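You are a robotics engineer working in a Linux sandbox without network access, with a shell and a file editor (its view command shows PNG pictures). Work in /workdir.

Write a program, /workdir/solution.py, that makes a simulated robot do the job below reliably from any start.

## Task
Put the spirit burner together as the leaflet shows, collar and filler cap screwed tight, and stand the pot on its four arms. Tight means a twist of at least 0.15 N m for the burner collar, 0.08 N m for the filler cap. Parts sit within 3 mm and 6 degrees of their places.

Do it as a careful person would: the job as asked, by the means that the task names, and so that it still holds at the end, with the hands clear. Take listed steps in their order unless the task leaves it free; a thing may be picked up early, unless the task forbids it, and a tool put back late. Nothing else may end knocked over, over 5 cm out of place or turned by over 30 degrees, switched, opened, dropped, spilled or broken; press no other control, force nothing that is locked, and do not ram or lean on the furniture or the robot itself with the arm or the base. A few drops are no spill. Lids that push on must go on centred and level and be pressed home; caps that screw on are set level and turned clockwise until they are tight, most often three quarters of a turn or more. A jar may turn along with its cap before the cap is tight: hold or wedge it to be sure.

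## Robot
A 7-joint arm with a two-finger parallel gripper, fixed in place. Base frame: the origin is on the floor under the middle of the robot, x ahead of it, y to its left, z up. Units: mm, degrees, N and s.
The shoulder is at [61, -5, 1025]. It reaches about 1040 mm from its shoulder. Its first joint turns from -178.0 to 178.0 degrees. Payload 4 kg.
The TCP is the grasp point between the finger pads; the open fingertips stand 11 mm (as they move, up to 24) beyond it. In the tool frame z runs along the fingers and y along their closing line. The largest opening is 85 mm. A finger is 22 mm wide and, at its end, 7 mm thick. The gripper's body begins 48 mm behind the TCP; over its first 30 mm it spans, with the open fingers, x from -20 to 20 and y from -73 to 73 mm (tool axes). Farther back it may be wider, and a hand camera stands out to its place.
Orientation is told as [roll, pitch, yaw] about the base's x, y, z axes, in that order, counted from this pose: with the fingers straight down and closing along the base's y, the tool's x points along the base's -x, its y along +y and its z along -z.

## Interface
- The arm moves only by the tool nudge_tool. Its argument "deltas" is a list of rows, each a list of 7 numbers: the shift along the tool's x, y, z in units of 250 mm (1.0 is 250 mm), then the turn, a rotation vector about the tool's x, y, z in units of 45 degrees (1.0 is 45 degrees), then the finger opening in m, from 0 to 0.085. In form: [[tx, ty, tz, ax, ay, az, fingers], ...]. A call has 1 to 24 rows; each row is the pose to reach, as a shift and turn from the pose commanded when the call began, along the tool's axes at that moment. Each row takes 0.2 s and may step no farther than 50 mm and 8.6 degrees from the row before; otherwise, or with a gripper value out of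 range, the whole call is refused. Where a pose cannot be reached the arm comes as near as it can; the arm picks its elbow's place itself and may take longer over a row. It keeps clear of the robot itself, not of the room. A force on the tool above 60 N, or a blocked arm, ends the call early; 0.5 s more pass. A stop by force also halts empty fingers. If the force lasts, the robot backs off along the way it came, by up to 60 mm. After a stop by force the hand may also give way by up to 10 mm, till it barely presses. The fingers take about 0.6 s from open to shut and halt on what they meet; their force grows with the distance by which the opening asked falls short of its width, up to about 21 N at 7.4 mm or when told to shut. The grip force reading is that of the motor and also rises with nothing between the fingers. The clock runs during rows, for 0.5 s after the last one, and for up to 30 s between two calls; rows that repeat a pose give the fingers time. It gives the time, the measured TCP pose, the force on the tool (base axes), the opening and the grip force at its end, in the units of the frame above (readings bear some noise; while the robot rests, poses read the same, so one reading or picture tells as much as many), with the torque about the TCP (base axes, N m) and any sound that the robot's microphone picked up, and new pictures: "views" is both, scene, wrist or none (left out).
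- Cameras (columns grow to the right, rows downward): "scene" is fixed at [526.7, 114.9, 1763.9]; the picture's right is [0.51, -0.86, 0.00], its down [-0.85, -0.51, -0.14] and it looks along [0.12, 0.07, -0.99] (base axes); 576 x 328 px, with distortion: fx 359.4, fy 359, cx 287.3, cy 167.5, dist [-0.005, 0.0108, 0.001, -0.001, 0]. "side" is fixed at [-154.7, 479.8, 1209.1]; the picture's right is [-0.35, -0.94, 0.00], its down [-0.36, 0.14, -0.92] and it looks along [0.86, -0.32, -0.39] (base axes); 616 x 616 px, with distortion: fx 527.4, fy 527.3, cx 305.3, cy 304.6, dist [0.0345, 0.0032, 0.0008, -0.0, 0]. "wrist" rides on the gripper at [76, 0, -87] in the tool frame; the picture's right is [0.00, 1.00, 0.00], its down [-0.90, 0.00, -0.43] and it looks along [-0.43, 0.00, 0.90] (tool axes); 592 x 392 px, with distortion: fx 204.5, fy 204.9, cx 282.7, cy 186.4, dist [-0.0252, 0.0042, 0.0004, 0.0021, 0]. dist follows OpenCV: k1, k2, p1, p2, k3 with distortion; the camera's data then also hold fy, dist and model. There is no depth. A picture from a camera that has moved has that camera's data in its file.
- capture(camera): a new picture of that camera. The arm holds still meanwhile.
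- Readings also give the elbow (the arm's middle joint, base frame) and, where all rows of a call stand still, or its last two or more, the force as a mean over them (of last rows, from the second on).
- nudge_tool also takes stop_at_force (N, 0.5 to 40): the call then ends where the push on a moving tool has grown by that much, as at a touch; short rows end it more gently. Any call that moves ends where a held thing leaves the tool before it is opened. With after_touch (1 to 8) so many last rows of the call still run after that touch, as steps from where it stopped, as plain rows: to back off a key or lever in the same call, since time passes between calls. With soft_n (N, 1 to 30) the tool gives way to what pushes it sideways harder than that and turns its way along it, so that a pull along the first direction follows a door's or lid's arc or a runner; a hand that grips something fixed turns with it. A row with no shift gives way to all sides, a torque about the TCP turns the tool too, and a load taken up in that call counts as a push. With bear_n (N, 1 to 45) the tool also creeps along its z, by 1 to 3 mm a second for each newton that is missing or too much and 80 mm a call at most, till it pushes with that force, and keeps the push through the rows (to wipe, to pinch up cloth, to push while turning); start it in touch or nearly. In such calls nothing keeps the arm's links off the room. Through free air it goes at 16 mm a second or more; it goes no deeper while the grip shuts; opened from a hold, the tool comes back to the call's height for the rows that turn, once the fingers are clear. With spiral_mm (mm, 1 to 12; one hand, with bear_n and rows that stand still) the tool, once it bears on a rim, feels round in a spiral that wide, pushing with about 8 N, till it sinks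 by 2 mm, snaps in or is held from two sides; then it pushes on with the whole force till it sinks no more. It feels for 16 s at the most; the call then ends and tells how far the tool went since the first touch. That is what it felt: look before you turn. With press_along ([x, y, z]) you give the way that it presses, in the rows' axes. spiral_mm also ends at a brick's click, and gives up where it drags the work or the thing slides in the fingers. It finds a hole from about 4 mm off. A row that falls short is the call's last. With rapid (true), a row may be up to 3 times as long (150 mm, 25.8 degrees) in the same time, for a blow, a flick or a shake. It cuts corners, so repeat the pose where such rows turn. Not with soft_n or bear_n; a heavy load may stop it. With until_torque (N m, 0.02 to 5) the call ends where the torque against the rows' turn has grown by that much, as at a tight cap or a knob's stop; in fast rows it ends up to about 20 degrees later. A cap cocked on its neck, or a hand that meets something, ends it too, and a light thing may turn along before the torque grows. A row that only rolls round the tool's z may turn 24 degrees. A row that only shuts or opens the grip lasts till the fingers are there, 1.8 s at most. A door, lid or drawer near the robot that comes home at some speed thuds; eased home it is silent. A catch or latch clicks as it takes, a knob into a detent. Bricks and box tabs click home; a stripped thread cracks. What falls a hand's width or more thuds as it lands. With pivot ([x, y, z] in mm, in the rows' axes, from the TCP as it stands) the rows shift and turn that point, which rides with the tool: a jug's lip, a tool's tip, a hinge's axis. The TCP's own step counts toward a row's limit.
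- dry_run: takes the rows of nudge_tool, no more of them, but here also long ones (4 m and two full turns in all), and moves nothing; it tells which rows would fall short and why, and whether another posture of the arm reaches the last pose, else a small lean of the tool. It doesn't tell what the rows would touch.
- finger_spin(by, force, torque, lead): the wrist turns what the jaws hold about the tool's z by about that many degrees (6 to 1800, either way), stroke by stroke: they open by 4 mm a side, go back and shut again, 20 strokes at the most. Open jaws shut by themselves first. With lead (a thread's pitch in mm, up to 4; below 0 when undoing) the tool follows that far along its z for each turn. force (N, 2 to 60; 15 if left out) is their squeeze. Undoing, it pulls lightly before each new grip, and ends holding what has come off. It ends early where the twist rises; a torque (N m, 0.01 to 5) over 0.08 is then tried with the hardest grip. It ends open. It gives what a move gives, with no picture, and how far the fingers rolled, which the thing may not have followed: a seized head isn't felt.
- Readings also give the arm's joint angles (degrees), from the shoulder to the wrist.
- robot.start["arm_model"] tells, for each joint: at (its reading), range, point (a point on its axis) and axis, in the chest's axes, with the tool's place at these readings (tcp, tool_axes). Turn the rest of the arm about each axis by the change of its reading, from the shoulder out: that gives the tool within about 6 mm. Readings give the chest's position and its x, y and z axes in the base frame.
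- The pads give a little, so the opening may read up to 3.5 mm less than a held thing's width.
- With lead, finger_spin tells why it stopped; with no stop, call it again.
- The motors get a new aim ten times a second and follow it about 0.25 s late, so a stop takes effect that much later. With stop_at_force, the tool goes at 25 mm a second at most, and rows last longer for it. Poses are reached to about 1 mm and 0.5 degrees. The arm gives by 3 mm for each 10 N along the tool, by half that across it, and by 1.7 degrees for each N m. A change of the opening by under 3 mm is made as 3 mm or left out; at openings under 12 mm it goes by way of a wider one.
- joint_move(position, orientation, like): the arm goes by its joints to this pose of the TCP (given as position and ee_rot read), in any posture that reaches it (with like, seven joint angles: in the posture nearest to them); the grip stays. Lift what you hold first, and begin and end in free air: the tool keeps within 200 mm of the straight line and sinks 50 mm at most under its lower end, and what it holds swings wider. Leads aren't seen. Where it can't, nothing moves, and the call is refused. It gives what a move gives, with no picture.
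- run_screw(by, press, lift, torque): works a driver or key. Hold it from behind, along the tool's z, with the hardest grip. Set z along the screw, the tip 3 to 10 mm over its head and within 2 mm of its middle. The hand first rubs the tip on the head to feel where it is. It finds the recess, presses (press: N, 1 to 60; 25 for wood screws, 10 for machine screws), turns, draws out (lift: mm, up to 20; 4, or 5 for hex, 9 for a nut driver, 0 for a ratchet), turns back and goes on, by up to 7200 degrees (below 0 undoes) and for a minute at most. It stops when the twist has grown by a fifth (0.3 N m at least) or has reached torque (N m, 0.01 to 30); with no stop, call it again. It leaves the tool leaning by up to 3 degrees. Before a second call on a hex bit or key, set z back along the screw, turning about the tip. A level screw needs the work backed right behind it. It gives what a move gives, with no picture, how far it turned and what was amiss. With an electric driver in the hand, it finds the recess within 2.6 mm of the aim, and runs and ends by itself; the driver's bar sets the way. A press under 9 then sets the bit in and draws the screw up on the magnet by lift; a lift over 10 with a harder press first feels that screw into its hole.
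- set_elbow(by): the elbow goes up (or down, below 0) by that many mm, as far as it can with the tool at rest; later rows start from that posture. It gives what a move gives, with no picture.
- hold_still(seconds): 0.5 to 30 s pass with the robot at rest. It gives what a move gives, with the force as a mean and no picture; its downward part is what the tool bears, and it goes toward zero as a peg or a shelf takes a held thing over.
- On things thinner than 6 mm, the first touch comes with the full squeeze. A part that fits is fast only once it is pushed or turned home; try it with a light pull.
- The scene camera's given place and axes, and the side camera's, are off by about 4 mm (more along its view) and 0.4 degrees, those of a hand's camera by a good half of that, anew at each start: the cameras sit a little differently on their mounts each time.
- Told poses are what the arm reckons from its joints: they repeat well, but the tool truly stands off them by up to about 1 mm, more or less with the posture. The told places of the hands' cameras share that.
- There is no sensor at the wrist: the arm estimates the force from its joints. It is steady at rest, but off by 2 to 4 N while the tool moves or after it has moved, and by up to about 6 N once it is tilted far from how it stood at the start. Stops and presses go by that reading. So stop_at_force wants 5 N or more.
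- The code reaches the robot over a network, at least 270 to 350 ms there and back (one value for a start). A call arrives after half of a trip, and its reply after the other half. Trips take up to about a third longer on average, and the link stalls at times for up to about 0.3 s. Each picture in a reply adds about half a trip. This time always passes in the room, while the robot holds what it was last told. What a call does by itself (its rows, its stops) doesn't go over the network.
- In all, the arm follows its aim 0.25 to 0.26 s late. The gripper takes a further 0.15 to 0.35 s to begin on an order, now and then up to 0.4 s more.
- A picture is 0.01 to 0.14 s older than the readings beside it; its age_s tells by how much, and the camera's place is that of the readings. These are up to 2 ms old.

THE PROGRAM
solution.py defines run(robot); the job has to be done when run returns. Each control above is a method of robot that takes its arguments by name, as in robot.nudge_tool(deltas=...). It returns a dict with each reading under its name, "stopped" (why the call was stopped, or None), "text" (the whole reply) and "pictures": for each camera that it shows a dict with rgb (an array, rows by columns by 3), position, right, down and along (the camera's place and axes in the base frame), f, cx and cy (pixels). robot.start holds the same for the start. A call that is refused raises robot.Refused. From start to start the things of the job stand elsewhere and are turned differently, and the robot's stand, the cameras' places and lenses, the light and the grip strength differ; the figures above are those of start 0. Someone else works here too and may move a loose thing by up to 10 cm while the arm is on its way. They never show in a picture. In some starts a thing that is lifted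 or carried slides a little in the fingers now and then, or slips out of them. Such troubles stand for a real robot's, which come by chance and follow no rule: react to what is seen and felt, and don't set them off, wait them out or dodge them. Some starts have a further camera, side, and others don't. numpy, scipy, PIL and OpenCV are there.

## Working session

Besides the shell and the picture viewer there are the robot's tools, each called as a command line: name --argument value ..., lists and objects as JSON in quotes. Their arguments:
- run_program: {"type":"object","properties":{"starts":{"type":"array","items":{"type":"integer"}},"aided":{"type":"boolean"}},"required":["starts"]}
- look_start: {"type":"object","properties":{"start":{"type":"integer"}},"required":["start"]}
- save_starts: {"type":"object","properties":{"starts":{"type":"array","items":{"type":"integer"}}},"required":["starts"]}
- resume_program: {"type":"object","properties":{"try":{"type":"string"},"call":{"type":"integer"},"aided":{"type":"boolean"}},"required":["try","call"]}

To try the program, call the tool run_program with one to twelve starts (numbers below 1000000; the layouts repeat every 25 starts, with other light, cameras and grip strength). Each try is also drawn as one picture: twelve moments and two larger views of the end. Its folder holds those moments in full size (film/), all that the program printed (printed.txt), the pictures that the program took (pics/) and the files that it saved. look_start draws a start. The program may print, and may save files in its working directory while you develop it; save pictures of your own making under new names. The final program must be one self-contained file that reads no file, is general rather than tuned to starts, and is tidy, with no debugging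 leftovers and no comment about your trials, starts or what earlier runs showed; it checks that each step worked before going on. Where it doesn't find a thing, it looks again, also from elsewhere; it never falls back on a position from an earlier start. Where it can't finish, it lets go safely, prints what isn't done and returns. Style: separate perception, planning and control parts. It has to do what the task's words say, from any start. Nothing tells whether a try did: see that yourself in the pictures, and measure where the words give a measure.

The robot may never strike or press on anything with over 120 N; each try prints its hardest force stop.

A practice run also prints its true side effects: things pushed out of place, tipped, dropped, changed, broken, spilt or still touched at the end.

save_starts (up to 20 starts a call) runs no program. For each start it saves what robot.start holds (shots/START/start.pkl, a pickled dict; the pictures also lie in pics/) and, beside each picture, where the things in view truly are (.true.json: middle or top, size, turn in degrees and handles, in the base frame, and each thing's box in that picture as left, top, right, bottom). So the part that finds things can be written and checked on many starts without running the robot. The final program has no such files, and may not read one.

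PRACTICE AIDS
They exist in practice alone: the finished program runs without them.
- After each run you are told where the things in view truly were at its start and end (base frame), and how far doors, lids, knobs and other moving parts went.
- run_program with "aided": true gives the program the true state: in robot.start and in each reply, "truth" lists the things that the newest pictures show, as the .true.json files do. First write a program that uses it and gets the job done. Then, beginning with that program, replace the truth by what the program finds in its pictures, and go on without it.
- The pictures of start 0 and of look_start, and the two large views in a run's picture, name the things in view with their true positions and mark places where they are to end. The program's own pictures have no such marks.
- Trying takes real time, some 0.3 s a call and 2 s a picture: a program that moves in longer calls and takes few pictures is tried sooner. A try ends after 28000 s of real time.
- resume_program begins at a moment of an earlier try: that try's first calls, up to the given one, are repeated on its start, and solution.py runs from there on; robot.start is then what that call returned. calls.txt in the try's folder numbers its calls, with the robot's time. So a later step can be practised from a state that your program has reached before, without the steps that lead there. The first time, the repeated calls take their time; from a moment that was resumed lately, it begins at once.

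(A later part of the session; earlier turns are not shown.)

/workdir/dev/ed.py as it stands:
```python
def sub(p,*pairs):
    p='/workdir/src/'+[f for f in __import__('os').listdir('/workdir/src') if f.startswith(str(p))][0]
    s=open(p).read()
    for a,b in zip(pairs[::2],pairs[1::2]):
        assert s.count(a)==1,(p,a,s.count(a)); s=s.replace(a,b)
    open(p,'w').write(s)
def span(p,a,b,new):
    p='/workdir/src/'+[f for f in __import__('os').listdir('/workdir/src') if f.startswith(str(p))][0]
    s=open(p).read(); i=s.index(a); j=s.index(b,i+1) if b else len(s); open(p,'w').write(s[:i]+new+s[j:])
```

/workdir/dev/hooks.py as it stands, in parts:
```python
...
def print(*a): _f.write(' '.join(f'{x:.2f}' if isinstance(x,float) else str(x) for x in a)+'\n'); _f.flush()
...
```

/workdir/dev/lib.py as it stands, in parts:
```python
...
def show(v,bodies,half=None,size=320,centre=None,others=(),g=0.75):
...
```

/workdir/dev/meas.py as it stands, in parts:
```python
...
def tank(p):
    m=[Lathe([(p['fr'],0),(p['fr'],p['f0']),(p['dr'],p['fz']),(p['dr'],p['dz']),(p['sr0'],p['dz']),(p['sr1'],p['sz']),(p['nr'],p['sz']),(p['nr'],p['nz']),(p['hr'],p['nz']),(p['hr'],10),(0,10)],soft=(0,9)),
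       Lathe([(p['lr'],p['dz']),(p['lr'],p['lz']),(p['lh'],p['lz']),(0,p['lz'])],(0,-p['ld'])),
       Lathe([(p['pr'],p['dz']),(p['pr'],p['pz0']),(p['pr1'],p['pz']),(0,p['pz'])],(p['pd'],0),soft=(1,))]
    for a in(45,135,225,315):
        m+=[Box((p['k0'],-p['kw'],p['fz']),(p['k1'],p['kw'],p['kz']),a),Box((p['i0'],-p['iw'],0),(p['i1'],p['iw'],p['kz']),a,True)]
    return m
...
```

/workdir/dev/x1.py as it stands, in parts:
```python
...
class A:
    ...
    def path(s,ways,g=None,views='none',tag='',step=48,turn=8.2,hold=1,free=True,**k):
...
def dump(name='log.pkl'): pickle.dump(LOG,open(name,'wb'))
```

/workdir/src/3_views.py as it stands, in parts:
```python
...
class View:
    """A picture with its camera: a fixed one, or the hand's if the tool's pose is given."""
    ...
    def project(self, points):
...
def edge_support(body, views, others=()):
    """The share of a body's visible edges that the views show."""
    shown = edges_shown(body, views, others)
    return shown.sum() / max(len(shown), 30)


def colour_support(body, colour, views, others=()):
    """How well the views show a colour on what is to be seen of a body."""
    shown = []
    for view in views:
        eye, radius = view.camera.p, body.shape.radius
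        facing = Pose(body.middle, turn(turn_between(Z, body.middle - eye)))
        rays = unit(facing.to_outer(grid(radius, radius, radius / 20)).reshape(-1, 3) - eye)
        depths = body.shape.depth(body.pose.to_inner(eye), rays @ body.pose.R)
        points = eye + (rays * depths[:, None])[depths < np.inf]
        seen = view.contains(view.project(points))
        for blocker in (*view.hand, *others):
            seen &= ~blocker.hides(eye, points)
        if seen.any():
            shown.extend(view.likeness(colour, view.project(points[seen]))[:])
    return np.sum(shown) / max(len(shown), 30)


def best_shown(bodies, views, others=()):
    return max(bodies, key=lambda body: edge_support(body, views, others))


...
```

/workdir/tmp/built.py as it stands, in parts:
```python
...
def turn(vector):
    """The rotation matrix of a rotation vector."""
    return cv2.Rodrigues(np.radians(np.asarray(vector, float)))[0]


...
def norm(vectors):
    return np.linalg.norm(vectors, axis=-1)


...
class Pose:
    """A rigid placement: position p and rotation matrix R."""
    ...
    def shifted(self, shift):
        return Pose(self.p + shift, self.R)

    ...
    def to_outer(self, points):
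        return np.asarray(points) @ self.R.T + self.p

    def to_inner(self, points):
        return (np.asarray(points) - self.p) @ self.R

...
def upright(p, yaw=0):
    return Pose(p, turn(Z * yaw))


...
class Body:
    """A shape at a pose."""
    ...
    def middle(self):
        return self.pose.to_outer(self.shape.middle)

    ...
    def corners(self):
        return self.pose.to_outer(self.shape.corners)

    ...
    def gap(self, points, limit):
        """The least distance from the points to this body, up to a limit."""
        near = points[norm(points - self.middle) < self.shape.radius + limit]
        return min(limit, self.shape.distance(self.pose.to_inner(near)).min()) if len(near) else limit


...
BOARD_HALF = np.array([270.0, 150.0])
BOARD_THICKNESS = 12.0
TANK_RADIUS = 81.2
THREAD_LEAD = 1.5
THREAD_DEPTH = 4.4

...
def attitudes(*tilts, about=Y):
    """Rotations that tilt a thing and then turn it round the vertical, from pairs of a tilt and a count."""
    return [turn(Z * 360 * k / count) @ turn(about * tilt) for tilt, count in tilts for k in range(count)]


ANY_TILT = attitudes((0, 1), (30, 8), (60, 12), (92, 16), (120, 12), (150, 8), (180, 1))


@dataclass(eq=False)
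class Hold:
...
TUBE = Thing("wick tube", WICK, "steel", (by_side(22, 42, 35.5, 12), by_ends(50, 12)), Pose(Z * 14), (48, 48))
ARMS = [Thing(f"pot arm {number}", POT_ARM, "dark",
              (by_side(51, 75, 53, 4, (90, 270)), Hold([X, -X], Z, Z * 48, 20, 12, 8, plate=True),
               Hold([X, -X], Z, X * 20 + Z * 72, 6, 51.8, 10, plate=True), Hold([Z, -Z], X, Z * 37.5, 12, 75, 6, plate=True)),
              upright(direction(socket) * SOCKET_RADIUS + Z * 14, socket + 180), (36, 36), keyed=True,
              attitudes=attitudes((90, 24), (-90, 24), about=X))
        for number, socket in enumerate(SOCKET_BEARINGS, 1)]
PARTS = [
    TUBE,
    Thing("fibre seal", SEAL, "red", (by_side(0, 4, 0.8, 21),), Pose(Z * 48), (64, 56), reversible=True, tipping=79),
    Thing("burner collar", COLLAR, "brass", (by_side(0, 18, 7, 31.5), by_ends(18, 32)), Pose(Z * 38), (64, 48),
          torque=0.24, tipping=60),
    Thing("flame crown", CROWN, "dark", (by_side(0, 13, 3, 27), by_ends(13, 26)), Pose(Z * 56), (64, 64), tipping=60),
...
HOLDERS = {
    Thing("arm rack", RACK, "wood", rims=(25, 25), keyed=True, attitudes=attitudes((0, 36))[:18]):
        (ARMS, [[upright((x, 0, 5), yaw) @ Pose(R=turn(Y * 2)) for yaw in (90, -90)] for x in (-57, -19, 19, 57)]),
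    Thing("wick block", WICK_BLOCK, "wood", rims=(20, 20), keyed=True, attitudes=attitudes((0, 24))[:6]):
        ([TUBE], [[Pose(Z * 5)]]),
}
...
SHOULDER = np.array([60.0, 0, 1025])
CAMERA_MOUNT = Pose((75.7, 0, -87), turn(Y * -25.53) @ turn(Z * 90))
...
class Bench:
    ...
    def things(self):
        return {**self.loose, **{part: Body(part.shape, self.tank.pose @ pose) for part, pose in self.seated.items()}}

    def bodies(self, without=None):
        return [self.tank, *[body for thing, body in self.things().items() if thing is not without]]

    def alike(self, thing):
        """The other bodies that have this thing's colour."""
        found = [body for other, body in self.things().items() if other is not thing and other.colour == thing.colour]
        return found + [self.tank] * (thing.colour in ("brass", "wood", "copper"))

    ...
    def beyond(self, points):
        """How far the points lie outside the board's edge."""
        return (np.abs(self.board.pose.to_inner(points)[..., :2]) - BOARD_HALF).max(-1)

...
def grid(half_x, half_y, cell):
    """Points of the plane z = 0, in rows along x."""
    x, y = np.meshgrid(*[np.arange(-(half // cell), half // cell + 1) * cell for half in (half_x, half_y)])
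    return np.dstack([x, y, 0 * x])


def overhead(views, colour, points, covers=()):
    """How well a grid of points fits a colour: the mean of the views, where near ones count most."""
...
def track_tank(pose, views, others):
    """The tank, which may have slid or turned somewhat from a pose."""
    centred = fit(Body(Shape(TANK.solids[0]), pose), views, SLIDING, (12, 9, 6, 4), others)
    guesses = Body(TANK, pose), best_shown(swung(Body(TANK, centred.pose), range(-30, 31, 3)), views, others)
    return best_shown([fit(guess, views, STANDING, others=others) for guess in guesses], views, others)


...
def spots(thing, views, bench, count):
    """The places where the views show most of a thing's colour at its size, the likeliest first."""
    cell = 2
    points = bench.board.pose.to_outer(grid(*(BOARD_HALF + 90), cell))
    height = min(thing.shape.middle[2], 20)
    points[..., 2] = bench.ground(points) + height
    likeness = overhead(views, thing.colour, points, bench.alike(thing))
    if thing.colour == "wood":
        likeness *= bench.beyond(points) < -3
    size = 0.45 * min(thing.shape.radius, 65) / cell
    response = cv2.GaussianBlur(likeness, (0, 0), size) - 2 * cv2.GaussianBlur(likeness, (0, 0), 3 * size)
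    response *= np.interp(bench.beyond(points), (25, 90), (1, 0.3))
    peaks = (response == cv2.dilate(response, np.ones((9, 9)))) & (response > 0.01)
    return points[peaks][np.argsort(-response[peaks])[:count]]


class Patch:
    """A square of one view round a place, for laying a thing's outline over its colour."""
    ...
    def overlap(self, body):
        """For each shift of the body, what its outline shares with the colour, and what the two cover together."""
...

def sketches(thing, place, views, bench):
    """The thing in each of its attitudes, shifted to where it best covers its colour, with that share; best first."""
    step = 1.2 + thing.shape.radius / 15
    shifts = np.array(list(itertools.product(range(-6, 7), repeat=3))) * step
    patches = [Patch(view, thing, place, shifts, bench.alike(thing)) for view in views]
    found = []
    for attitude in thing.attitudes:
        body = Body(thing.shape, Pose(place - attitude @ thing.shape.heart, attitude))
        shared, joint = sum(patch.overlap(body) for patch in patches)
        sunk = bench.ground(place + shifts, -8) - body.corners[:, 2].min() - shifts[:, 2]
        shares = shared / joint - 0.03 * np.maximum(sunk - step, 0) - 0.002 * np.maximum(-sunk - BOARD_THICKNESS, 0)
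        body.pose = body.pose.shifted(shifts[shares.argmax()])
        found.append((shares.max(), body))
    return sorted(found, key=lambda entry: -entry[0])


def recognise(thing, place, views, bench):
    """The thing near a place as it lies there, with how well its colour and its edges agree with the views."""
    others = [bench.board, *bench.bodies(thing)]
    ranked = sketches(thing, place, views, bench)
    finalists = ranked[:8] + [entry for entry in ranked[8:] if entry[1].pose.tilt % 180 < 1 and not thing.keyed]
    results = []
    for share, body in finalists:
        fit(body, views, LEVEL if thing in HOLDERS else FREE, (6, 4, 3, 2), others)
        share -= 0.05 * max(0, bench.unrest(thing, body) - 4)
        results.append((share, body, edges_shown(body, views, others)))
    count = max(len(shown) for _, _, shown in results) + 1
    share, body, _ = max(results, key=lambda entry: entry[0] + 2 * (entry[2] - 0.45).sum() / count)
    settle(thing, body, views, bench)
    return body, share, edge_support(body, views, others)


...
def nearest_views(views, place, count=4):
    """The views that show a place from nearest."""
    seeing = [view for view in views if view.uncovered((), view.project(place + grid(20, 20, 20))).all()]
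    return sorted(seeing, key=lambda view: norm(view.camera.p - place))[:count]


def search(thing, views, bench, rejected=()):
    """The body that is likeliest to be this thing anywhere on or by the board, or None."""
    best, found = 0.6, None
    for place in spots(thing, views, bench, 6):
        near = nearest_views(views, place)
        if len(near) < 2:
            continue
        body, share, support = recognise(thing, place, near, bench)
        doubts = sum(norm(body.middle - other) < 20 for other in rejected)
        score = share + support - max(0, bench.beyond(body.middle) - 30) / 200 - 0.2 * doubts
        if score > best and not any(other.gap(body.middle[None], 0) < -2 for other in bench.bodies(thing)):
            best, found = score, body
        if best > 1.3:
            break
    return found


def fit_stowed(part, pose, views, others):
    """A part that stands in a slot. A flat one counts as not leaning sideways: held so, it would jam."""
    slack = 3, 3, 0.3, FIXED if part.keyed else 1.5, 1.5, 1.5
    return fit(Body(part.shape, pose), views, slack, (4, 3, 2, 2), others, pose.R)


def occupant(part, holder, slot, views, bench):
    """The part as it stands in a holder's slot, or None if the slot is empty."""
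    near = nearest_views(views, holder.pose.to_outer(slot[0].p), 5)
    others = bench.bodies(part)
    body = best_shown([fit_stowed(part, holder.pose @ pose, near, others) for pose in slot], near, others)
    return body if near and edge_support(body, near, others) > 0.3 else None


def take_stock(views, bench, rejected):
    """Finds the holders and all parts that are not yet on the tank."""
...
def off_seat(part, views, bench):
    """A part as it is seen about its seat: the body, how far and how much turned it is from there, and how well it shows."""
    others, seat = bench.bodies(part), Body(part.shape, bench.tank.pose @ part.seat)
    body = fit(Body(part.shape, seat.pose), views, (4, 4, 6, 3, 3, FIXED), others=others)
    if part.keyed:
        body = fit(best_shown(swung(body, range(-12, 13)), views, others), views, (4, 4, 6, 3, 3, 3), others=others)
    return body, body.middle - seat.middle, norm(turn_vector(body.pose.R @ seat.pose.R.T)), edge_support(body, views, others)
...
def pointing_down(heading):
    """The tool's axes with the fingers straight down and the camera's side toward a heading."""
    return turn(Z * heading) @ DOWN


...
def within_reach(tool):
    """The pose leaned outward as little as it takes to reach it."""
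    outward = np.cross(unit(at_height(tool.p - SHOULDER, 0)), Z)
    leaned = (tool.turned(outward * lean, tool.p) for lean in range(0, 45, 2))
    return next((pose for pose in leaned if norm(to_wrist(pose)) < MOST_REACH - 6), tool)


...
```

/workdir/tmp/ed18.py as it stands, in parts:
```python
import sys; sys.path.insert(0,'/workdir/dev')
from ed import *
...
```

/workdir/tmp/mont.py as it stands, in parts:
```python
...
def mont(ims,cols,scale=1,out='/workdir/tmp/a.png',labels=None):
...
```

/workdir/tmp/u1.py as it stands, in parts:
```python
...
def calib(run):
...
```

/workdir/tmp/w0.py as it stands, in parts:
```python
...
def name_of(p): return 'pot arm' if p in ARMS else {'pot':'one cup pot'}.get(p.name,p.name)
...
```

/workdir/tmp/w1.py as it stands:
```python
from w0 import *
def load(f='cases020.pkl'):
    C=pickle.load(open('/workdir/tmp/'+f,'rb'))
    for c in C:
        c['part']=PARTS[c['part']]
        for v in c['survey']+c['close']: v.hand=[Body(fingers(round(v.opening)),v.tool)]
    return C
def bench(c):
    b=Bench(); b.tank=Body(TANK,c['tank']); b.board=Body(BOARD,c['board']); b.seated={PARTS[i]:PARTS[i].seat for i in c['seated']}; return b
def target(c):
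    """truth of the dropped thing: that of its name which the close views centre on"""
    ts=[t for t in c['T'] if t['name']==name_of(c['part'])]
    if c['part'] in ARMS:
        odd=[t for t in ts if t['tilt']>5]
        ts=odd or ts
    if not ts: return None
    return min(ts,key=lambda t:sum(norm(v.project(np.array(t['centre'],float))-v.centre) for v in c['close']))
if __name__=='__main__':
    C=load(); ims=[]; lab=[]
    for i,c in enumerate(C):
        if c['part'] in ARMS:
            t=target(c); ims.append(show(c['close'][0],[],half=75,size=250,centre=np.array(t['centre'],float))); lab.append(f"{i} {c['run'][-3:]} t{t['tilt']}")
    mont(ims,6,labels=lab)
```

```bash
cd /workdir/tmp && cat > w4.py <<'E'
from w1 import *
import warnings; warnings.simplefilter('ignore')
rows=[]
runs=sorted(glob.glob('/workdir/runs/019_*'))[int(sys.argv[1])::2]
for d in runs:
    run=os.path.basename(d); vs,b,m=calib(run)
    groups=[(k,list(g)) for k,g in itertools.groupby(vs,lambda v:v.tag)]
    sv=[g for k,g in groups if k=='survey'][0][:8]
    for thing,(parts,slots) in HOLDERS.items():
        h=search(thing,sv,b); part=parts[0]
        for slot in slots:
            near = nearest_views(sv, h.pose.to_outer(slot[0].p), 5); others=[b.tank,h]
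            body = best_shown([fit_stowed(part, h.pose @ pose, near, others) for pose in slot], near, others)
            rows.append(('slot '+part.name,True,run,edge_support(body,near,others),colour_support(body,part.colour,near,others),0))
    for k,g in groups:
        if not k.startswith('check '): continue
        part=[p for p in PARTS if p.name==k[6:]][0]; g=g[:2]
        b.seated[part]=part.seat
        b.tank.pose=track_tank(b.tank.pose,g,list(b.things().values())).pose
        nxt=[p for p in PARTS if p not in b.seated][:1]
        for p in [part]+nxt:
            body,shift,angle,sup=off_seat(p,g,b)
            rows.append((p.name if p not in ARMS else 'arm',p is part,run,sup,colour_support(body,p.colour,g,b.bodies(p)),norm(shift)))
        if part is TUBE:
            del b.seated[part]; g0=vs[3:6]
            body,shift,angle,sup=off_seat(part,g0,b); rows.append((part.name,False,run,sup,colour_support(body,part.colour,g0,b.bodies(part)),norm(shift))); b.seated[part]=part.seat
pickle.dump(rows,open('o%s'%sys.argv[1],'wb'))
E
python3 w4.py 0 & python3 w4.py 1; wait; python3 - <<'E'
import pickle,numpy as np
np.set_printoptions(precision=2,suppress=True,linewidth=170)
rows=pickle.load(open('/workdir/tmp/o0','rb'))+pickle.load(open('/workdir/tmp/o1','rb'))
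for name in dict.fromkeys(r[0] for r in rows):
    for there in (True,False):
        r=np.array([x[3:] for x in rows if x[:2]==(name,there)])
        if len(r): print(f'{name:16}',there,len(r),'edge',np.percentile(r[:,0],[0,50,100]),'col',np.percentile(r[:,1],[0,50,100]),'shift',np.percentile(r[:,2],[0,50,100]))
E
```

```text
slot pot arm 1   True 48 edge [0.71 0.8  0.87] col [0.59 0.72 0.8 ] shift [0. 0. 0.]
slot wick tube   True 12 edge [0.73 0.79 0.84] col [0.31 0.38 0.42] shift [0. 0. 0.]
wick tube        True 12 edge [0.71 0.76 0.82] col [0.25 0.41 0.5 ] shift [0.22 0.83 1.51]
wick tube        False 12 edge [0.31 0.34 0.41] col [0. 0. 0.] shift [1.22 1.93 3.53]
fibre seal       True 12 edge [0.78 0.88 0.92] col [0.62 0.69 0.75] shift [0.28 0.49 1.75]
fibre seal       False 12 edge [0.49 0.56 0.6 ] col [0.   0.   0.01] shift [0.57 1.02 1.88]
burner collar    True 12 edge [0.59 0.66 0.7 ] col [0.78 0.97 0.99] shift [0.23 0.43 1.45]
burner collar    False 12 edge [0.23 0.26 0.33] col [0.64 0.71 0.72] shift [0.77 1.51 2.17]
flame crown      True 12 edge [0.81 0.85 0.93] col [0.49 0.73 0.82] shift [0.15 0.7  1.35]
flame crown      False 12 edge [0.2  0.24 0.31] col [0.01 0.01 0.02] shift [1.14 2.47 4.66]
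filler cap       True 12 edge [0.81 0.86 0.9 ] col [0.65 0.68 0.74] shift [0.21 0.3  1.37]
filler cap       False 12 edge [0.15 0.21 0.25] col [0. 0. 0.] shift [0.81 1.66 4.78]
wind guard       True 11 edge [0.82 0.87 0.91] col [0.07 0.13 0.28] shift [0.19 0.73 1.05]
wind guard       False 12 edge [0.14 0.16 0.21] col [0.   0.01 0.08] shift [0.42 1.35 3.16]
copper snuffer   True 11 edge [0.63 0.76 0.79] col [0.85 0.92 0.95] shift [0.24 0.55 0.83]
copper snuffer   False 11 edge [0.12 0.22 0.3 ] col [0. 0. 0.] shift [1.12 2.94 5.62]
arm              True 43 edge [0.66 0.78 0.85] col [0.56 0.79 0.93] shift [0.31 1.15 1.7 ]
arm              False 44 edge [0.12 0.28 0.46] col [0.   0.02 0.07] shift [ 1.03  4.25 10.03]
pot              True 10 edge [0.73 0.8  0.83] col [0.35 0.4  0.55] shift [0.33 0.99 2.96]
pot              False 10 edge [0.09 0.14 0.24] col [0.01 0.06 0.1 ] shift [0.85 5.15 6.55]
```

```bash
cd /workdir/tmp && cat > ed19.py <<'E'
import sys; sys.path.insert(0,'/workdir/dev')
from ed import *
sub(3,'''view.project(points[seen]))[:])''','''view.project(points[seen])))''')
sub(2,'''ANY_TILT = attitudes((0, 1), (30, 8), (60, 12), (92, 16), (120, 12), (150, 8), (180, 1))
''','''ANY_TILT = attitudes((0, 1), (30, 8), (60, 12), (92, 16), (120, 12), (150, 8), (180, 1))
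ON_EDGE = [attitude @ turn(Y * pitch) for pitch in range(0, 360, 20)
           for attitude in attitudes((0, 18), (30, 15), (-30, 15), (60, 9), (-60, 9), about=X)]
''')
span(4,'def sketches(','def recognise(','''def sketches(thing, place, views, bench):
    """The thing in its attitudes, each shifted to where it best covers its colour, with that share; best first."""
    step = 1.2 + thing.shape.radius / 15
    shifts = np.array(list(itertools.product(range(-6, 7), repeat=3))) * step
    patches = [Patch(view, thing, place, shifts, bench.alike(thing)) for view in views]
    ground = bench.ground(place + shifts, -8) - shifts[:, 2]

    def sketch(attitude):
        body = Body(thing.shape, Pose(place - attitude @ thing.shape.heart, attitude))
        shared, joint = sum(patch.overlap(body) for patch in patches)
        sunk = ground - body.corners[:, 2].min()
        shares = shared / joint - 0.03 * np.maximum(sunk - step, 0) - 0.002 * np.maximum(-sunk - BOARD_THICKNESS, 0)
        body.pose = body.pose.shifted(shifts[shares.argmax()])
        return shares.max(), body

    def ranked(entries):
        return sorted(entries, key=lambda entry: -entry[0])

    found = ranked(map(sketch, thing.attitudes))
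    if thing in ARMS:
        found = ranked(found + list(map(sketch, ON_EDGE)))[:12]
        for angle in (12, -12, 6, -6):
            found = [ranked([entry, *[sketch(turn(axis * angle) @ entry[1].pose.R) for axis in (X, Y, Z)]])[0] for entry in found]
    return ranked(found)


''')
sub(4,'''    return body if near and edge_support(body, near, others) > 0.3 else None
''','''    return body if near and is_there(part, body, near, others) else None
''','''def fit_stowed(''','''def is_there(thing, body, views, others):
    """Whether the views show a thing as this body, by its edges and its colour."""
    support = edge_support(body, views, others)
    return support > 0.42 and support + colour_support(body, thing.colour, views, others) > 0.72


def fit_stowed(''',
'''other.gap(body.middle[None], 0) < -2''','''other.gap(body.pose.to_outer([thing.shape.heart]), 0) < -2''',
'''    points[..., 2] = bench.ground(points) + height
''','''    points[..., 2] = bench.ground(points) + height + TANK_TOP * (norm((points - bench.tank.pose.p)[..., :2]) < 55)
''')
sub(2,'TANK_RADIUS = 81.2\n','TANK_RADIUS = 81.2\nTANK_TOP = 32.0\n')
E
python3 ed19.py; cat > w5.py <<'E'
from w1 import *
import warnings; warnings.simplefilter('ignore')
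C=load(); ims=[];lab=[]
idx=[i for i,c in enumerate(C) if c['part'] in ARMS and i not in (4,28,44,56)][int(sys.argv[1])::2]
for i in idx:
    c=C[i]; b=bench(c); t=target(c); p=c['part']; views=c['survey']
    for thing,(parts,slots) in HOLDERS.items(): b.loose[thing]=search(thing,views,b)
    b.loose[PARTS[-1]]=search(PARTS[-1],views,b)
    t0=time.time()
    body,share,sup=recognise(p,np.array(t['centre'],float)+[0,0,8],c['close'],b)
    print(i,t['tilt'],'close',(body.middle-t['centre']).round(0),round(body.pose.tilt),round(share,2),round(sup,2),round(time.time()-t0),'s',flush=True)
    ims.append(show(c['close'][0],[body],half=75,size=250,centre=np.array(t['centre'],float))); lab.append(str(i))
pickle.dump((ims,lab),open('o'+sys.argv[1],'wb'))
E
export OMP_NUM_THREADS=1; python3 w5.py 0 > o0.txt & python3 w5.py 1 > o1.txt; wait; sort -n o0.txt o1.txt; cat > w6.py <<'E'
from w1 import *
a,b=[pickle.load(open('o%d'%k,'rb')) for k in (0,1)]
mont(a[0]+b[0],6,labels=a[1]+b[1])
E
python3 w6.py
```

```text
2 90 close [-0. -0. -1.] 90 0.57 0.82 7 s
3 90 close [-1. -1. -1.] 90 0.7 0.81 7 s
9 59 close [-1.  1. -0.] 59 0.45 0.79 7 s
10 90 close [-1.  1. -0.] 90 0.5 0.83 7 s
11 90 close [-1.  1. -0.] 90 0.5 0.86 7 s
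17 90 close [-1. -1. -1.] 90 0.57 0.75 7 s
21 59 close [-1. -0. -1.] 59 0.44 0.76 7 s
22 118 close [-1. -1. -0.] 118 0.43 0.63 7 s
27 78 close [0. 1. 0.] 78 0.39 0.72 8 s
37 58 close [ 0.  0. -0.] 58 0.51 0.73 7 s
50 90 close [-0.  0. -0.] 90 0.43 0.85 7 s
55 90 close [ 0.  1. -0.] 90 0.51 0.8 7 sTraceback (most recent call last):
  File "/workdir/tmp/w5.py", line 10, in <module>
    body,share,sup=recognise(p,np.array(t['centre'],float)+[0,0,8],c['close'],b)
                   ~~~~~~~~~^^^^^^^^^^^^^^^^^^^^^^^^^^^^^^^^^^^^^^^^^^^^^^^^^^^^
  File "/workdir/tmp/built.py", line 890, in recognise
    fit(body, views, LEVEL if thing in HOLDERS else FREE, (6, 4, 3, 2), others)
    ~~~^^^^^^^^^^^^^^^^^^^^^^^^^^^^^^^^^^^^^^^^^^^^^^^^^^^^^^^^^^^^^^^^^^^^^^^^
  File "/workdir/tmp/built.py", line 604, in fit
    edges = visible_edges(view, seen, others)
  File "/workdir/tmp/built.py", line 554, in visible_edges
    seen[seen] = ~blocker.hides(eye, places[seen])
                  ^^^^^^^^^^^^^
AttributeError: 'NoneType' object has no attribute 'hides'
Traceback (most recent call last):
  File "/workdir/tmp/w6.py", line 3, in <module>
    mont(a[0]+b[0],6,labels=a[1]+b[1])
         ~~~~^~~~~
TypeError: can only concatenate list (not "tuple") to list
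```

View /workdir/tmp/a.png

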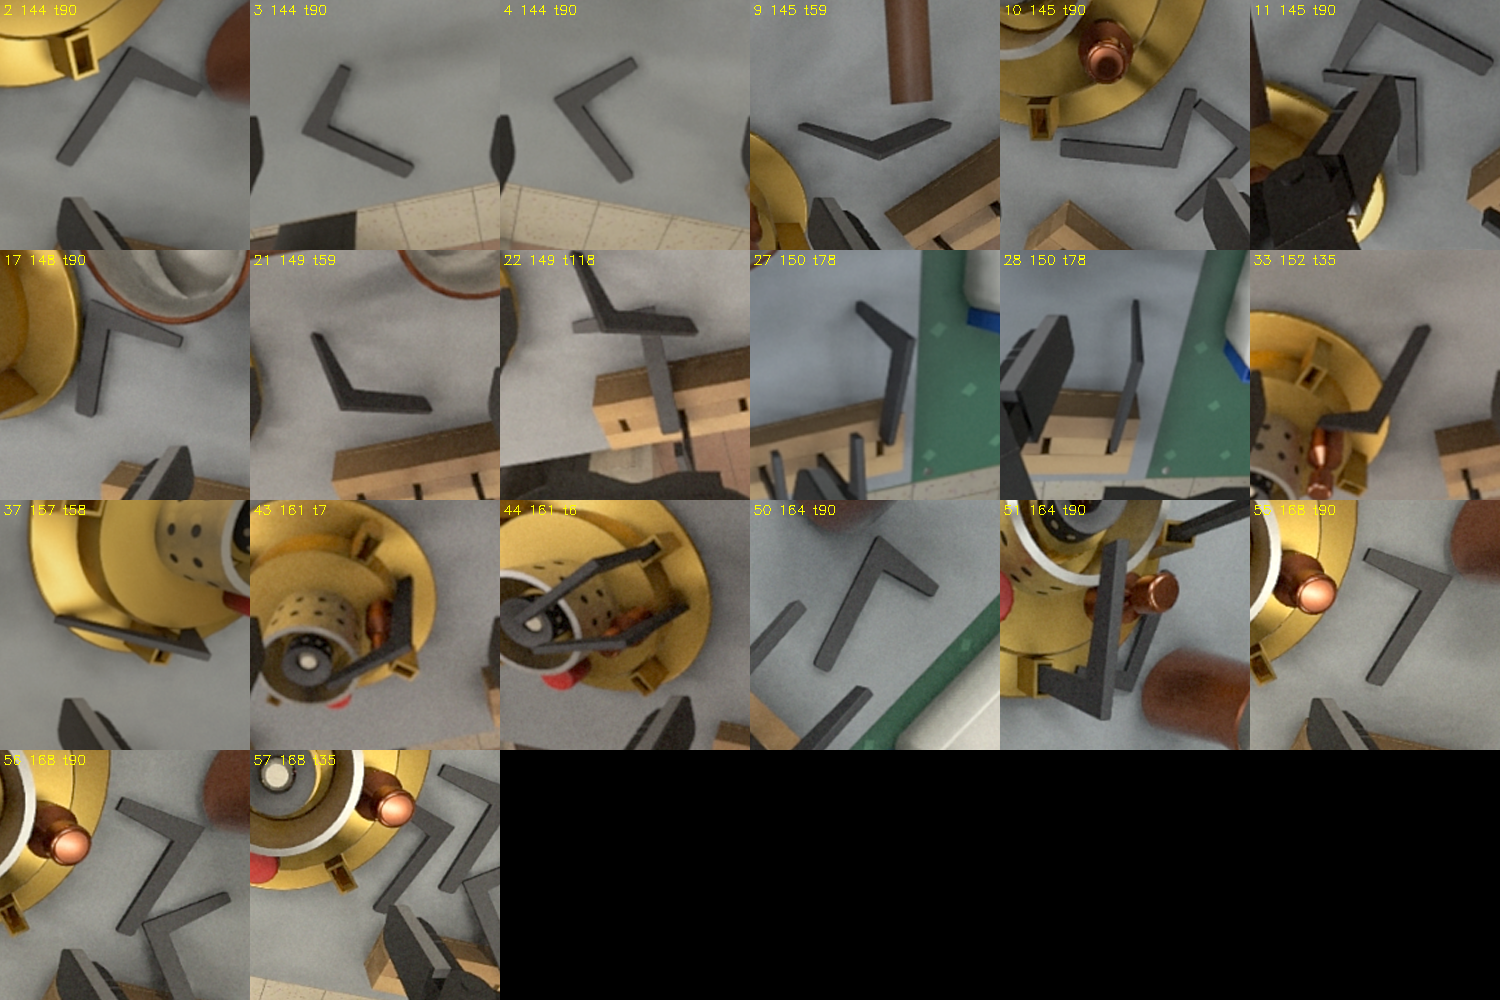

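```bash
cd /workdir/tmp && cat > w7.py <<'E'
from w1 import *
import warnings,collections; warnings.simplefilter('ignore')
C=load()
idx=([int(x) for x in sys.argv[2:]] or [i for i,c in enumerate(C) if i not in (4,28,44,56,35)])[int(sys.argv[1])::2]
for i in idx:
    c=C[i]; b=bench(c); t=target(c); p=c['part']; views=c['survey']; t0=time.time(); tc=np.array(t['centre'],float)
    if p not in ARMS and norm(Body(p.shape,b.tank.pose@p.seat).middle-tc)<6:
        body,sh,ang,sup=off_seat(p,c['close'][:2],b); print(i,p.name,'seat',is_there(p,body,c['close'][:2],b.bodies(p)),sh.round(1),round(ang),round(sup,2),flush=True); continue
    take_stock(views,b,collections.defaultdict(list))
    bad=[]
    for th in PARTS:
        if th in b.seated: continue
        if th not in b.loose: bad.append('-'+th.name); continue
        ts=[u for u in c['T'] if u['name']==name_of(th)]
        e=min([norm(b.loose[th].middle-u['centre']) for u in ts] or [-1])
        if e>8: bad.append(f'{th.name}:{e:.0f}')
    cands=[q for q in b.loose if name_of(q)==name_of(p)]
    s='MISSING'
    if cands:
        q=min(cands,key=lambda q:norm(b.loose[q].middle-tc)); e=norm(b.loose[q].middle-tc); s=f'e{e:.0f}'
        if e<40:
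            body,share,sup=recognise(q,b.loose[q].pose.to_outer(q.shape.heart),c['close'],b)
            s+=f" close e{norm(body.middle-tc):.0f} t{body.pose.tilt:.0f}/{t['tilt']} {share:.2f} {sup:.2f}"
    print(i,p.name,s,bad,round(time.time()-t0),flush=True)
E
export OMP_NUM_THREADS=1; timeout 570 python3 w7.py 0 > o0.txt 2>&1 & timeout 570 python3 w7.py 1 > o1.txt 2>&1; wait; sort -n o0.txt o1.txt
```

```text
0 wick tube e1 close e1 t0/0 0.60 0.67 ['-fibre seal'] 18
1 filler cap e1 close e1 t0/0 0.94 0.89 [] 16
2 pot arm 1 e4 close e1 t90/90 0.70 0.82 [] 31
3 pot arm 2 e1 close e1 t90/90 0.86 0.86 ['wick tube:131'] 30
5 wick tube seat True [-0.  -0.5  0.4] 2 0.78
6 filler cap e1 close e1 t86/88 0.84 0.75 [] 15
7 wind guard seat True [-1.  -0.2  0.3] 0 0.92
8 copper snuffer e1 close e1 t100/100 0.79 0.77 [] 6
9 pot arm 1 e1 close e1 t59/59 0.55 0.80 [] 26
10 pot arm 2 e1 close e1 t90/90 0.57 0.83 [] 48
11 pot arm 4 e1 close e1 t90/90 0.59 0.86 [] 48
12 wick tube e111 ['wick tube:111', '-wind guard', '-copper snuffer'] 21
13 wind guard seat True [0.2 0.6 0.5] 0 0.9
14 fibre seal e288 ['fibre seal:288', 'filler cap:288', 'wind guard:226', 'copper snuffer:84'] 20
15 burner collar e1 close e1 t0/0 0.84 0.74 [] 14
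16 wind guard e1 close e1 t0/0 0.72 0.85 [] 10
17 pot arm 2 e1 close e1 t90/90 0.67 0.75 [] 24
18 fibre seal e1 close e1 t0/0 0.83 0.93 ['wind guard:30'] 14
19 burner collar seat True [-0.   0.2  4.5] 0 0.68
20 copper snuffer e1 close e0 t0/0 0.84 0.78 [] 12
21 pot arm 1 e1 close e1 t59/59 0.48 0.76 [] 29
22 pot arm 2 e1 close e1 t118/118 0.52 0.78 [] 55
23 wick tube e1 close e0 t1/0 0.33 0.71 [] 11
24 burner collar e1 close e0 t0/0 0.86 0.79 [] 11
25 filler cap e0 close e0 t0/0 0.88 0.82 [] 11
26 copper snuffer e0 close e1 t100/100 0.83 0.75 [] 10
27 pot arm 1 e1 close e1 t78/78 0.48 0.72 [] 45
29 wick tube e1 close e13 t179/0 0.30 0.38 [] 10
30 burner collar e0 close e1 t90/90 0.85 0.77 ['-pot'] 11
31 filler cap e1 close e1 t0/0 0.94 0.84 [] 9
32 copper snuffer seat True [-0.5 -0.1 -0.6] 1 0.78
33 pot arm 1 e1 close e0 t35/35 0.52 0.64 ['-pot'] 28
34 flame crown e1 close e1 t0/0 0.62 0.73 [] 14
36 copper snuffer e1 close e1 t0/0 0.86 0.78 [] 12
37 pot arm 2 e0 close e0 t58/58 0.62 0.73 [] 63
38 wick tube e0 close e0 t0/0 0.43 0.63 ['wind guard:137'] 17
39 copper snuffer seat True [-0.1 -0.4  0.2] 2 0.63
40 pot e0 close e1 t0/0 0.45 0.70 [] 12
41 wick tube seat True [-0.5 -0.4  0.3] 0 0.75
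42 flame crown seat True [ 0.5  0.5 -0.2] 1 0.86
43 pot arm 1 e3 close e1 t6/7 0.43 0.72 [] 31
45 wick tube e182 ['wick tube:182'] 12
46 fibre seal seat True [ 0.3 -1.   0.5] 0 0.85
47 flame crown e1 close e1 t0/0 0.72 0.78 [] 14
48 filler cap e1 close e1 t88/88 0.85 0.81 [] 13
49 wind guard e0 close e0 t0/0 0.71 0.83 [] 15
50 pot arm 1 e1 close e0 t90/90 0.46 0.85 [] 32
51 pot arm 2 e1 close e1 t89/90 0.47 0.77 [] 55
52 wick tube seat True [-0.2 -0.7  0.4] 2 0.84
53 burner collar e2 close e1 t28/28 0.88 0.77 [] 7
54 wind guard e1 close e1 t0/0 0.74 0.77 [] 11
55 pot arm 1 e1 close e1 t90/90 0.68 0.83 [] 21
57 pot arm 4 e1 close e19 t90/35 0.47 0.81 [] 67
```

```bash
cd /workdir/tmp && cat > w8.py <<'E'
from w1 import *
import warnings,collections; warnings.simplefilter('ignore')
C=load(); ims=[];lab=[]
N={p.name:p for p in PARTS}
for i,name in [(0,'fibre seal'),(12,'wick tube'),(12,'wind guard'),(12,'copper snuffer'),(14,'fibre seal'),(14,'filler cap'),(14,'wind guard'),(14,'copper snuffer'),(18,'wind guard'),(30,'pot'),(38,'wind guard'),(45,'wick tube')]:
    c=C[i]; b=bench(c); p=N[name]; views=c['survey']
    ts=[u for u in c['T'] if u['name']==name_of(p)]
    if not ts: print(i,name,'no truth'); continue
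    t=ts[0]; tc=np.array(t['centre'],float)
    sp=spots(p,views,b,12); d=norm((sp-tc)[:,:2]); k=d.argmin()
    near=nearest_views(views,tc)
    body,share,sup=recognise(p,sp[k] if d[k]<30 else tc,near,b)
    print(i,name,'tilt',t['tilt'],'beyond',round(b.beyond(tc)),'spot rank',k,round(d[k]),'rec',round(norm(body.middle-tc)),round(body.pose.tilt),round(share,2),round(sup,2),len(near))
    for v in near[:2]: ims.append(show(v,[body],half=70,size=250,centre=tc)); lab.append(f'{i} {name}')
mont(ims,6,labels=lab)
E
python3 w8.py
```

```text
0 fibre seal tilt 58 beyond 5 spot rank 0 2 rec 2 58 0.77 0.8 1
12 wick tube tilt 0 beyond -122 spot rank 7 4 rec 0 0 0.45 0.82 4
12 wind guard tilt 0 beyond -34 spot rank 2 104 rec 0 0 0.6 0.88 4
12 copper snuffer tilt 100 beyond 49 spot rank 0 9 rec 3 99 0.64 0.81 1
14 fibre seal tilt 0 beyond -72 spot rank 1 5 rec 3 14 0.67 0.83 4
14 filler cap tilt 180 beyond 39 spot rank 0 1 rec 1 180 0.89 0.92 2
14 wind guard tilt 0 beyond -10 spot rank 0 11 rec 16 0 0.59 0.2 1
14 copper snuffer tilt 0 beyond -13 spot rank 0 1 rec 0 0 0.81 0.86 3
18 wind guard tilt 0 beyond -11 spot rank 0 27 rec 30 62 0.6 0.16 2
30 pot tilt 0 beyond -9 spot rank 0 45 rec 1 0 0.26 0.8 1
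38 wind guard tilt 0 beyond -22 spot rank 0 4 rec 1 0 0.6 0.92 1
45 wick tube tilt 0 beyond -148 spot rank 10 125 rec 1 0 0.2 0.75 3
```

View /workdir/tmp/a.png

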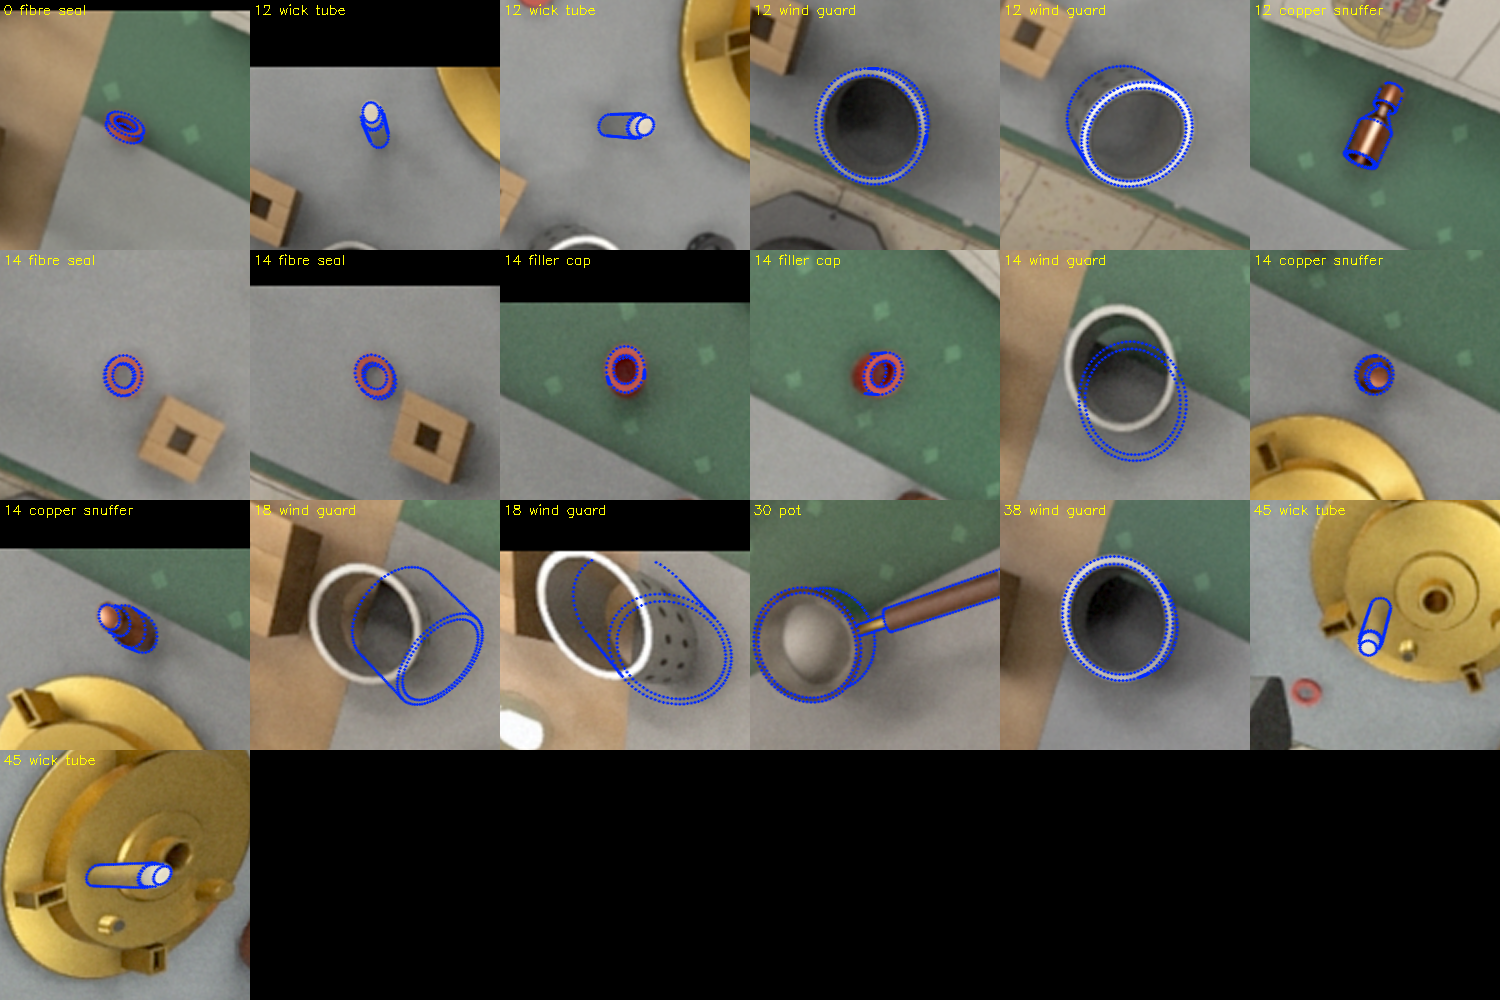

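```bash
cd /workdir/tmp && cat > w9.py <<'E'
from w1 import *
import warnings,collections; warnings.simplefilter('ignore')
C=load()
c=C[0]; b=bench(c); print(b.board.pose.p,b.board.pose.yaw)
print({(round(c['board'].p[0],-1),round(c['board'].p[1],-1),round(c['board'].yaw%180)) for c in C})
pic=dict(rgb=np.zeros((392,592,3),np.uint8),f=204.5,cx=290,cy=190)
def stations(board,rows,shift,swing,height):
    if board.to_inner(SHOULDER)[1] > 0: board = board @ upright(0 * Z, 180)
    row=np.array(rows[0])+shift
    out=[]
    for y,sw in zip(rows[1],swing):
        axes=pointing_down(board.yaw+90+sw)
        out+=[within_reach(Pose(board.to_outer((x,y,height)) - axes @ CAMERA_MOUNT.p, axes)) for x in row]
    return board,out
def cover(b,*a):
    board,P=stations(b.board.pose,*a); vs=[View(pic,None,p,85) for p in P]
    pts=board.to_outer(grid(330,210,30)+Z*15)
    n=np.array([[len(nearest_views(vs,q,9)) for q in r] for r in pts])
    return n,P
R=([-230,-80,80,230],(-75,135))
for a in [(R,0,(0,0),300),(R,40,(25,25),300),(R,-40,(-25,-25),300),(R,40,(25,0),330),(([-270,-90,90,270],(-40,170)),0,(25,0),300)]:
    n,P=cover(b,*a); print(a,(n<2).mean().round(2),(n<1).mean().round(2),[round(180-p.tilt) for p in P]); print('\n'.join(''.join(map(str,r)) for r in n[::-1][[0,1,2,3,-3,-2,-1]]))
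E
python3 w9.py
```

```text
[557.91 218.52 736.44] 135.04398895424973
{(np.float64(660.0), np.float64(250.0), 135), (np.float64(520.0), np.float64(250.0), 135), (np.float64(660.0), np.float64(330.0), 135), (np.float64(590.0), np.float64(330.0), 135), (np.float64(560.0), np.float64(220.0), 135), (np.float64(560.0), np.float64(290.0), 135), (np.float64(560.0), np.float64(360.0), 135), (np.float64(520.0), np.float64(330.0), 135)}
(([-230, -80, 80, 230], (-75, 135)), 0, (0, 0), 300) 0.07 0.03 [0, 0, 0, 0, 0, 0, 0, 6]
00000000001111111111111
22223333344444433333222
22233333344444433333222
22233333444444443333322
45445665556655557655564
34445566556665566655554
44456666556665566655555
(([-230, -80, 80, 230], (-75, 135)), 40, (25, 25), 300) 0.09 0.03 [0, 0, 0, 0, 0, 0, 0, 14]
00000111112222223334333
00011111222222333444433
01111122222233344444444
11112222233333444444444
44333465555766776666656
43333455555555664454534
33333455555555655444433
(([-230, -80, 80, 230], (-75, 135)), -40, (-25, -25), 300) 0.09 0.03 [0, 0, 0, 0, 0, 0, 0, 0]
33223332222221111100000
33343333322222211111000
34444433333222222111110
44444444433333222221111
66666677777876556543344
34544447666676555543334
34444455666666555443333
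(([-230, -80, 80, 230], (-75, 135)), 40, (25, 0), 330) 0.07 0.03 [0, 0, 0, 0, 0, 0, 0, 12]
00000000000111111111111
22223333334444444333332
22233333334444444433333
22233333334445544454333
34444456545566556776677
34334465555655555567666
33334555565555543444443
(([-270, -90, 90, 270], (-40, 170)), 0, (25, 0), 300) 0.0 0.0 [0, 0, 0, 0, 0, 0, 0, 14]
22223333333443333332222
22233333333444333333222
22233333333444433333322
22333333344544444433333
33334554334564333564433
33335554335554333343222
33345555445555433334321
```

```bash
cd /workdir/tmp && cat > w10.py <<'E'
from w1 import *
import warnings,collections; warnings.simplefilter('ignore')
C=load()
def spots2(thing, views, bench, count, k=2, pre=False, height=None,size=None):
    cell = 2
    points = bench.board.pose.to_outer(grid(*(BOARD_HALF + 90), cell))
    height = height or min(thing.shape.middle[2], 20)
    points[..., 2] = bench.ground(points) + height + TANK_TOP * (norm((points - bench.tank.pose.p)[..., :2]) < 55)
    likeness = overhead(views, thing.colour, points, bench.alike(thing))
    if thing.colour == "wood": likeness *= bench.beyond(points) < -3
    size = (size or 0.45 * min(thing.shape.radius, 65)) / cell
    out={}
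    for k in (2,1.5,1):
        response = cv2.GaussianBlur(likeness, (0, 0), size) - k * cv2.GaussianBlur(likeness, (0, 0), 3 * size)
        response *= np.interp(bench.beyond(points), (25, 90), (1, 0.3))
        peaks = (response == cv2.dilate(response, np.ones((9, 9)))) & (response > 0.01)
        out[k]=points[peaks][np.argsort(-response[peaks])[:count]]
    return out
res=collections.defaultdict(list)
for i,c in enumerate(C):
    b=bench(c)
    for p in (PARTS[5],PARTS[3],TUBE,PARTS[-1]):
        ts=[u for u in c['T'] if u['name']==name_of(p)]
        if p in b.seated or not ts: continue
        tc=np.array(ts[0]['centre'],float)
        if norm(Body(p.shape,b.tank.pose@p.seat).middle-tc)<6: continue
        if p is TUBE and c['part'] is not TUBE: continue
        if p is TUBE:
            g=search(PARTS[5],c['survey'],b)
            if g: b.loose[PARTS[5]]=g
        for tag,kw in [('',{})]+[('top',dict(height=48,size=4)),('mid',dict(height=30,size=6))]*(p is TUBE):
            for k,sp in spots2(p,c['survey'],b,30,**kw).items():
                d=norm((sp-tc)[:,:2]); ok=np.nonzero(d<max(18,0.75*p.shape.radius))[0]
                res[p.name,tag,k].append(ok[0] if len(ok) else 99)
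for k,v in sorted(res.items()): print(k,' '.join(map(str,v)))
E
python3 w10.py
```

```text
('flame crown', '', 1) 0 0 0 0 0 0 0 0 0 0 0 0 0 0 0 0 0 0 0 0 0 0
('flame crown', '', 1.5) 0 0 0 0 0 0 0 0 0 0 0 0 0 0 0 0 0 0 0 0 0 0
('flame crown', '', 2) 0 0 0 0 0 0 0 0 0 0 0 0 0 0 0 0 0 0 0 0 0 0
('pot', '', 1) 0 0 0 0 0 0 0 0 0 0 0 0 0 0 0 0 0 0 0 0 0 0 0 0 1 0 0 0 0 0 0 0 0 0 0 0 0 0 0 0 0 0 0 0 0 0 0 0 0 0 0 0 0 0 0 0 0
('pot', '', 1.5) 0 1 0 0 0 0 0 0 0 0 0 0 0 0 0 0 0 0 0 0 0 0 0 0 1 0 0 0 0 0 0 0 0 0 0 0 0 0 0 0 0 0 0 0 0 0 0 0 0 0 0 0 0 0 0 0 0
('pot', '', 2) 0 1 0 0 0 0 0 0 0 0 0 0 0 0 0 0 0 0 0 0 0 0 0 0 1 1 0 0 0 0 0 0 0 0 0 0 0 0 0 0 0 0 0 0 0 0 0 0 0 0 0 0 0 0 0 0 0
('wick tube', '', 1) 13 12 99 99 4 99
('wick tube', '', 1.5) 4 3 99 99 3 22
('wick tube', '', 2) 4 7 99 99 0 14
('wick tube', 'mid', 1) 4 4 99 99 6 99
('wick tube', 'mid', 1.5) 3 1 99 99 2 8
('wick tube', 'mid', 2) 3 2 99 99 1 5
('wick tube', 'top', 1) 0 1 1 0 0 0
('wick tube', 'top', 1.5) 0 1 0 0 0 0
('wick tube', 'top', 2) 0 4 0 0 0 0
('wind guard', '', 1) 0 0 0 0 0 0 0 0 0 0 0 0 0 0 0 0 0 0 0 0 0 0 0 0 0 0 0 0
('wind guard', '', 1.5) 0 0 0 0 0 0 0 0 99 0 0 0 0 0 0 0 0 0 0 0 0 0 0 0 0 0 0 0
('wind guard', '', 2) 0 0 99 4 99 0 0 0 99 0 0 0 0 0 0 0 0 0 0 0 0 0 0 0 0 0 0 0
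```

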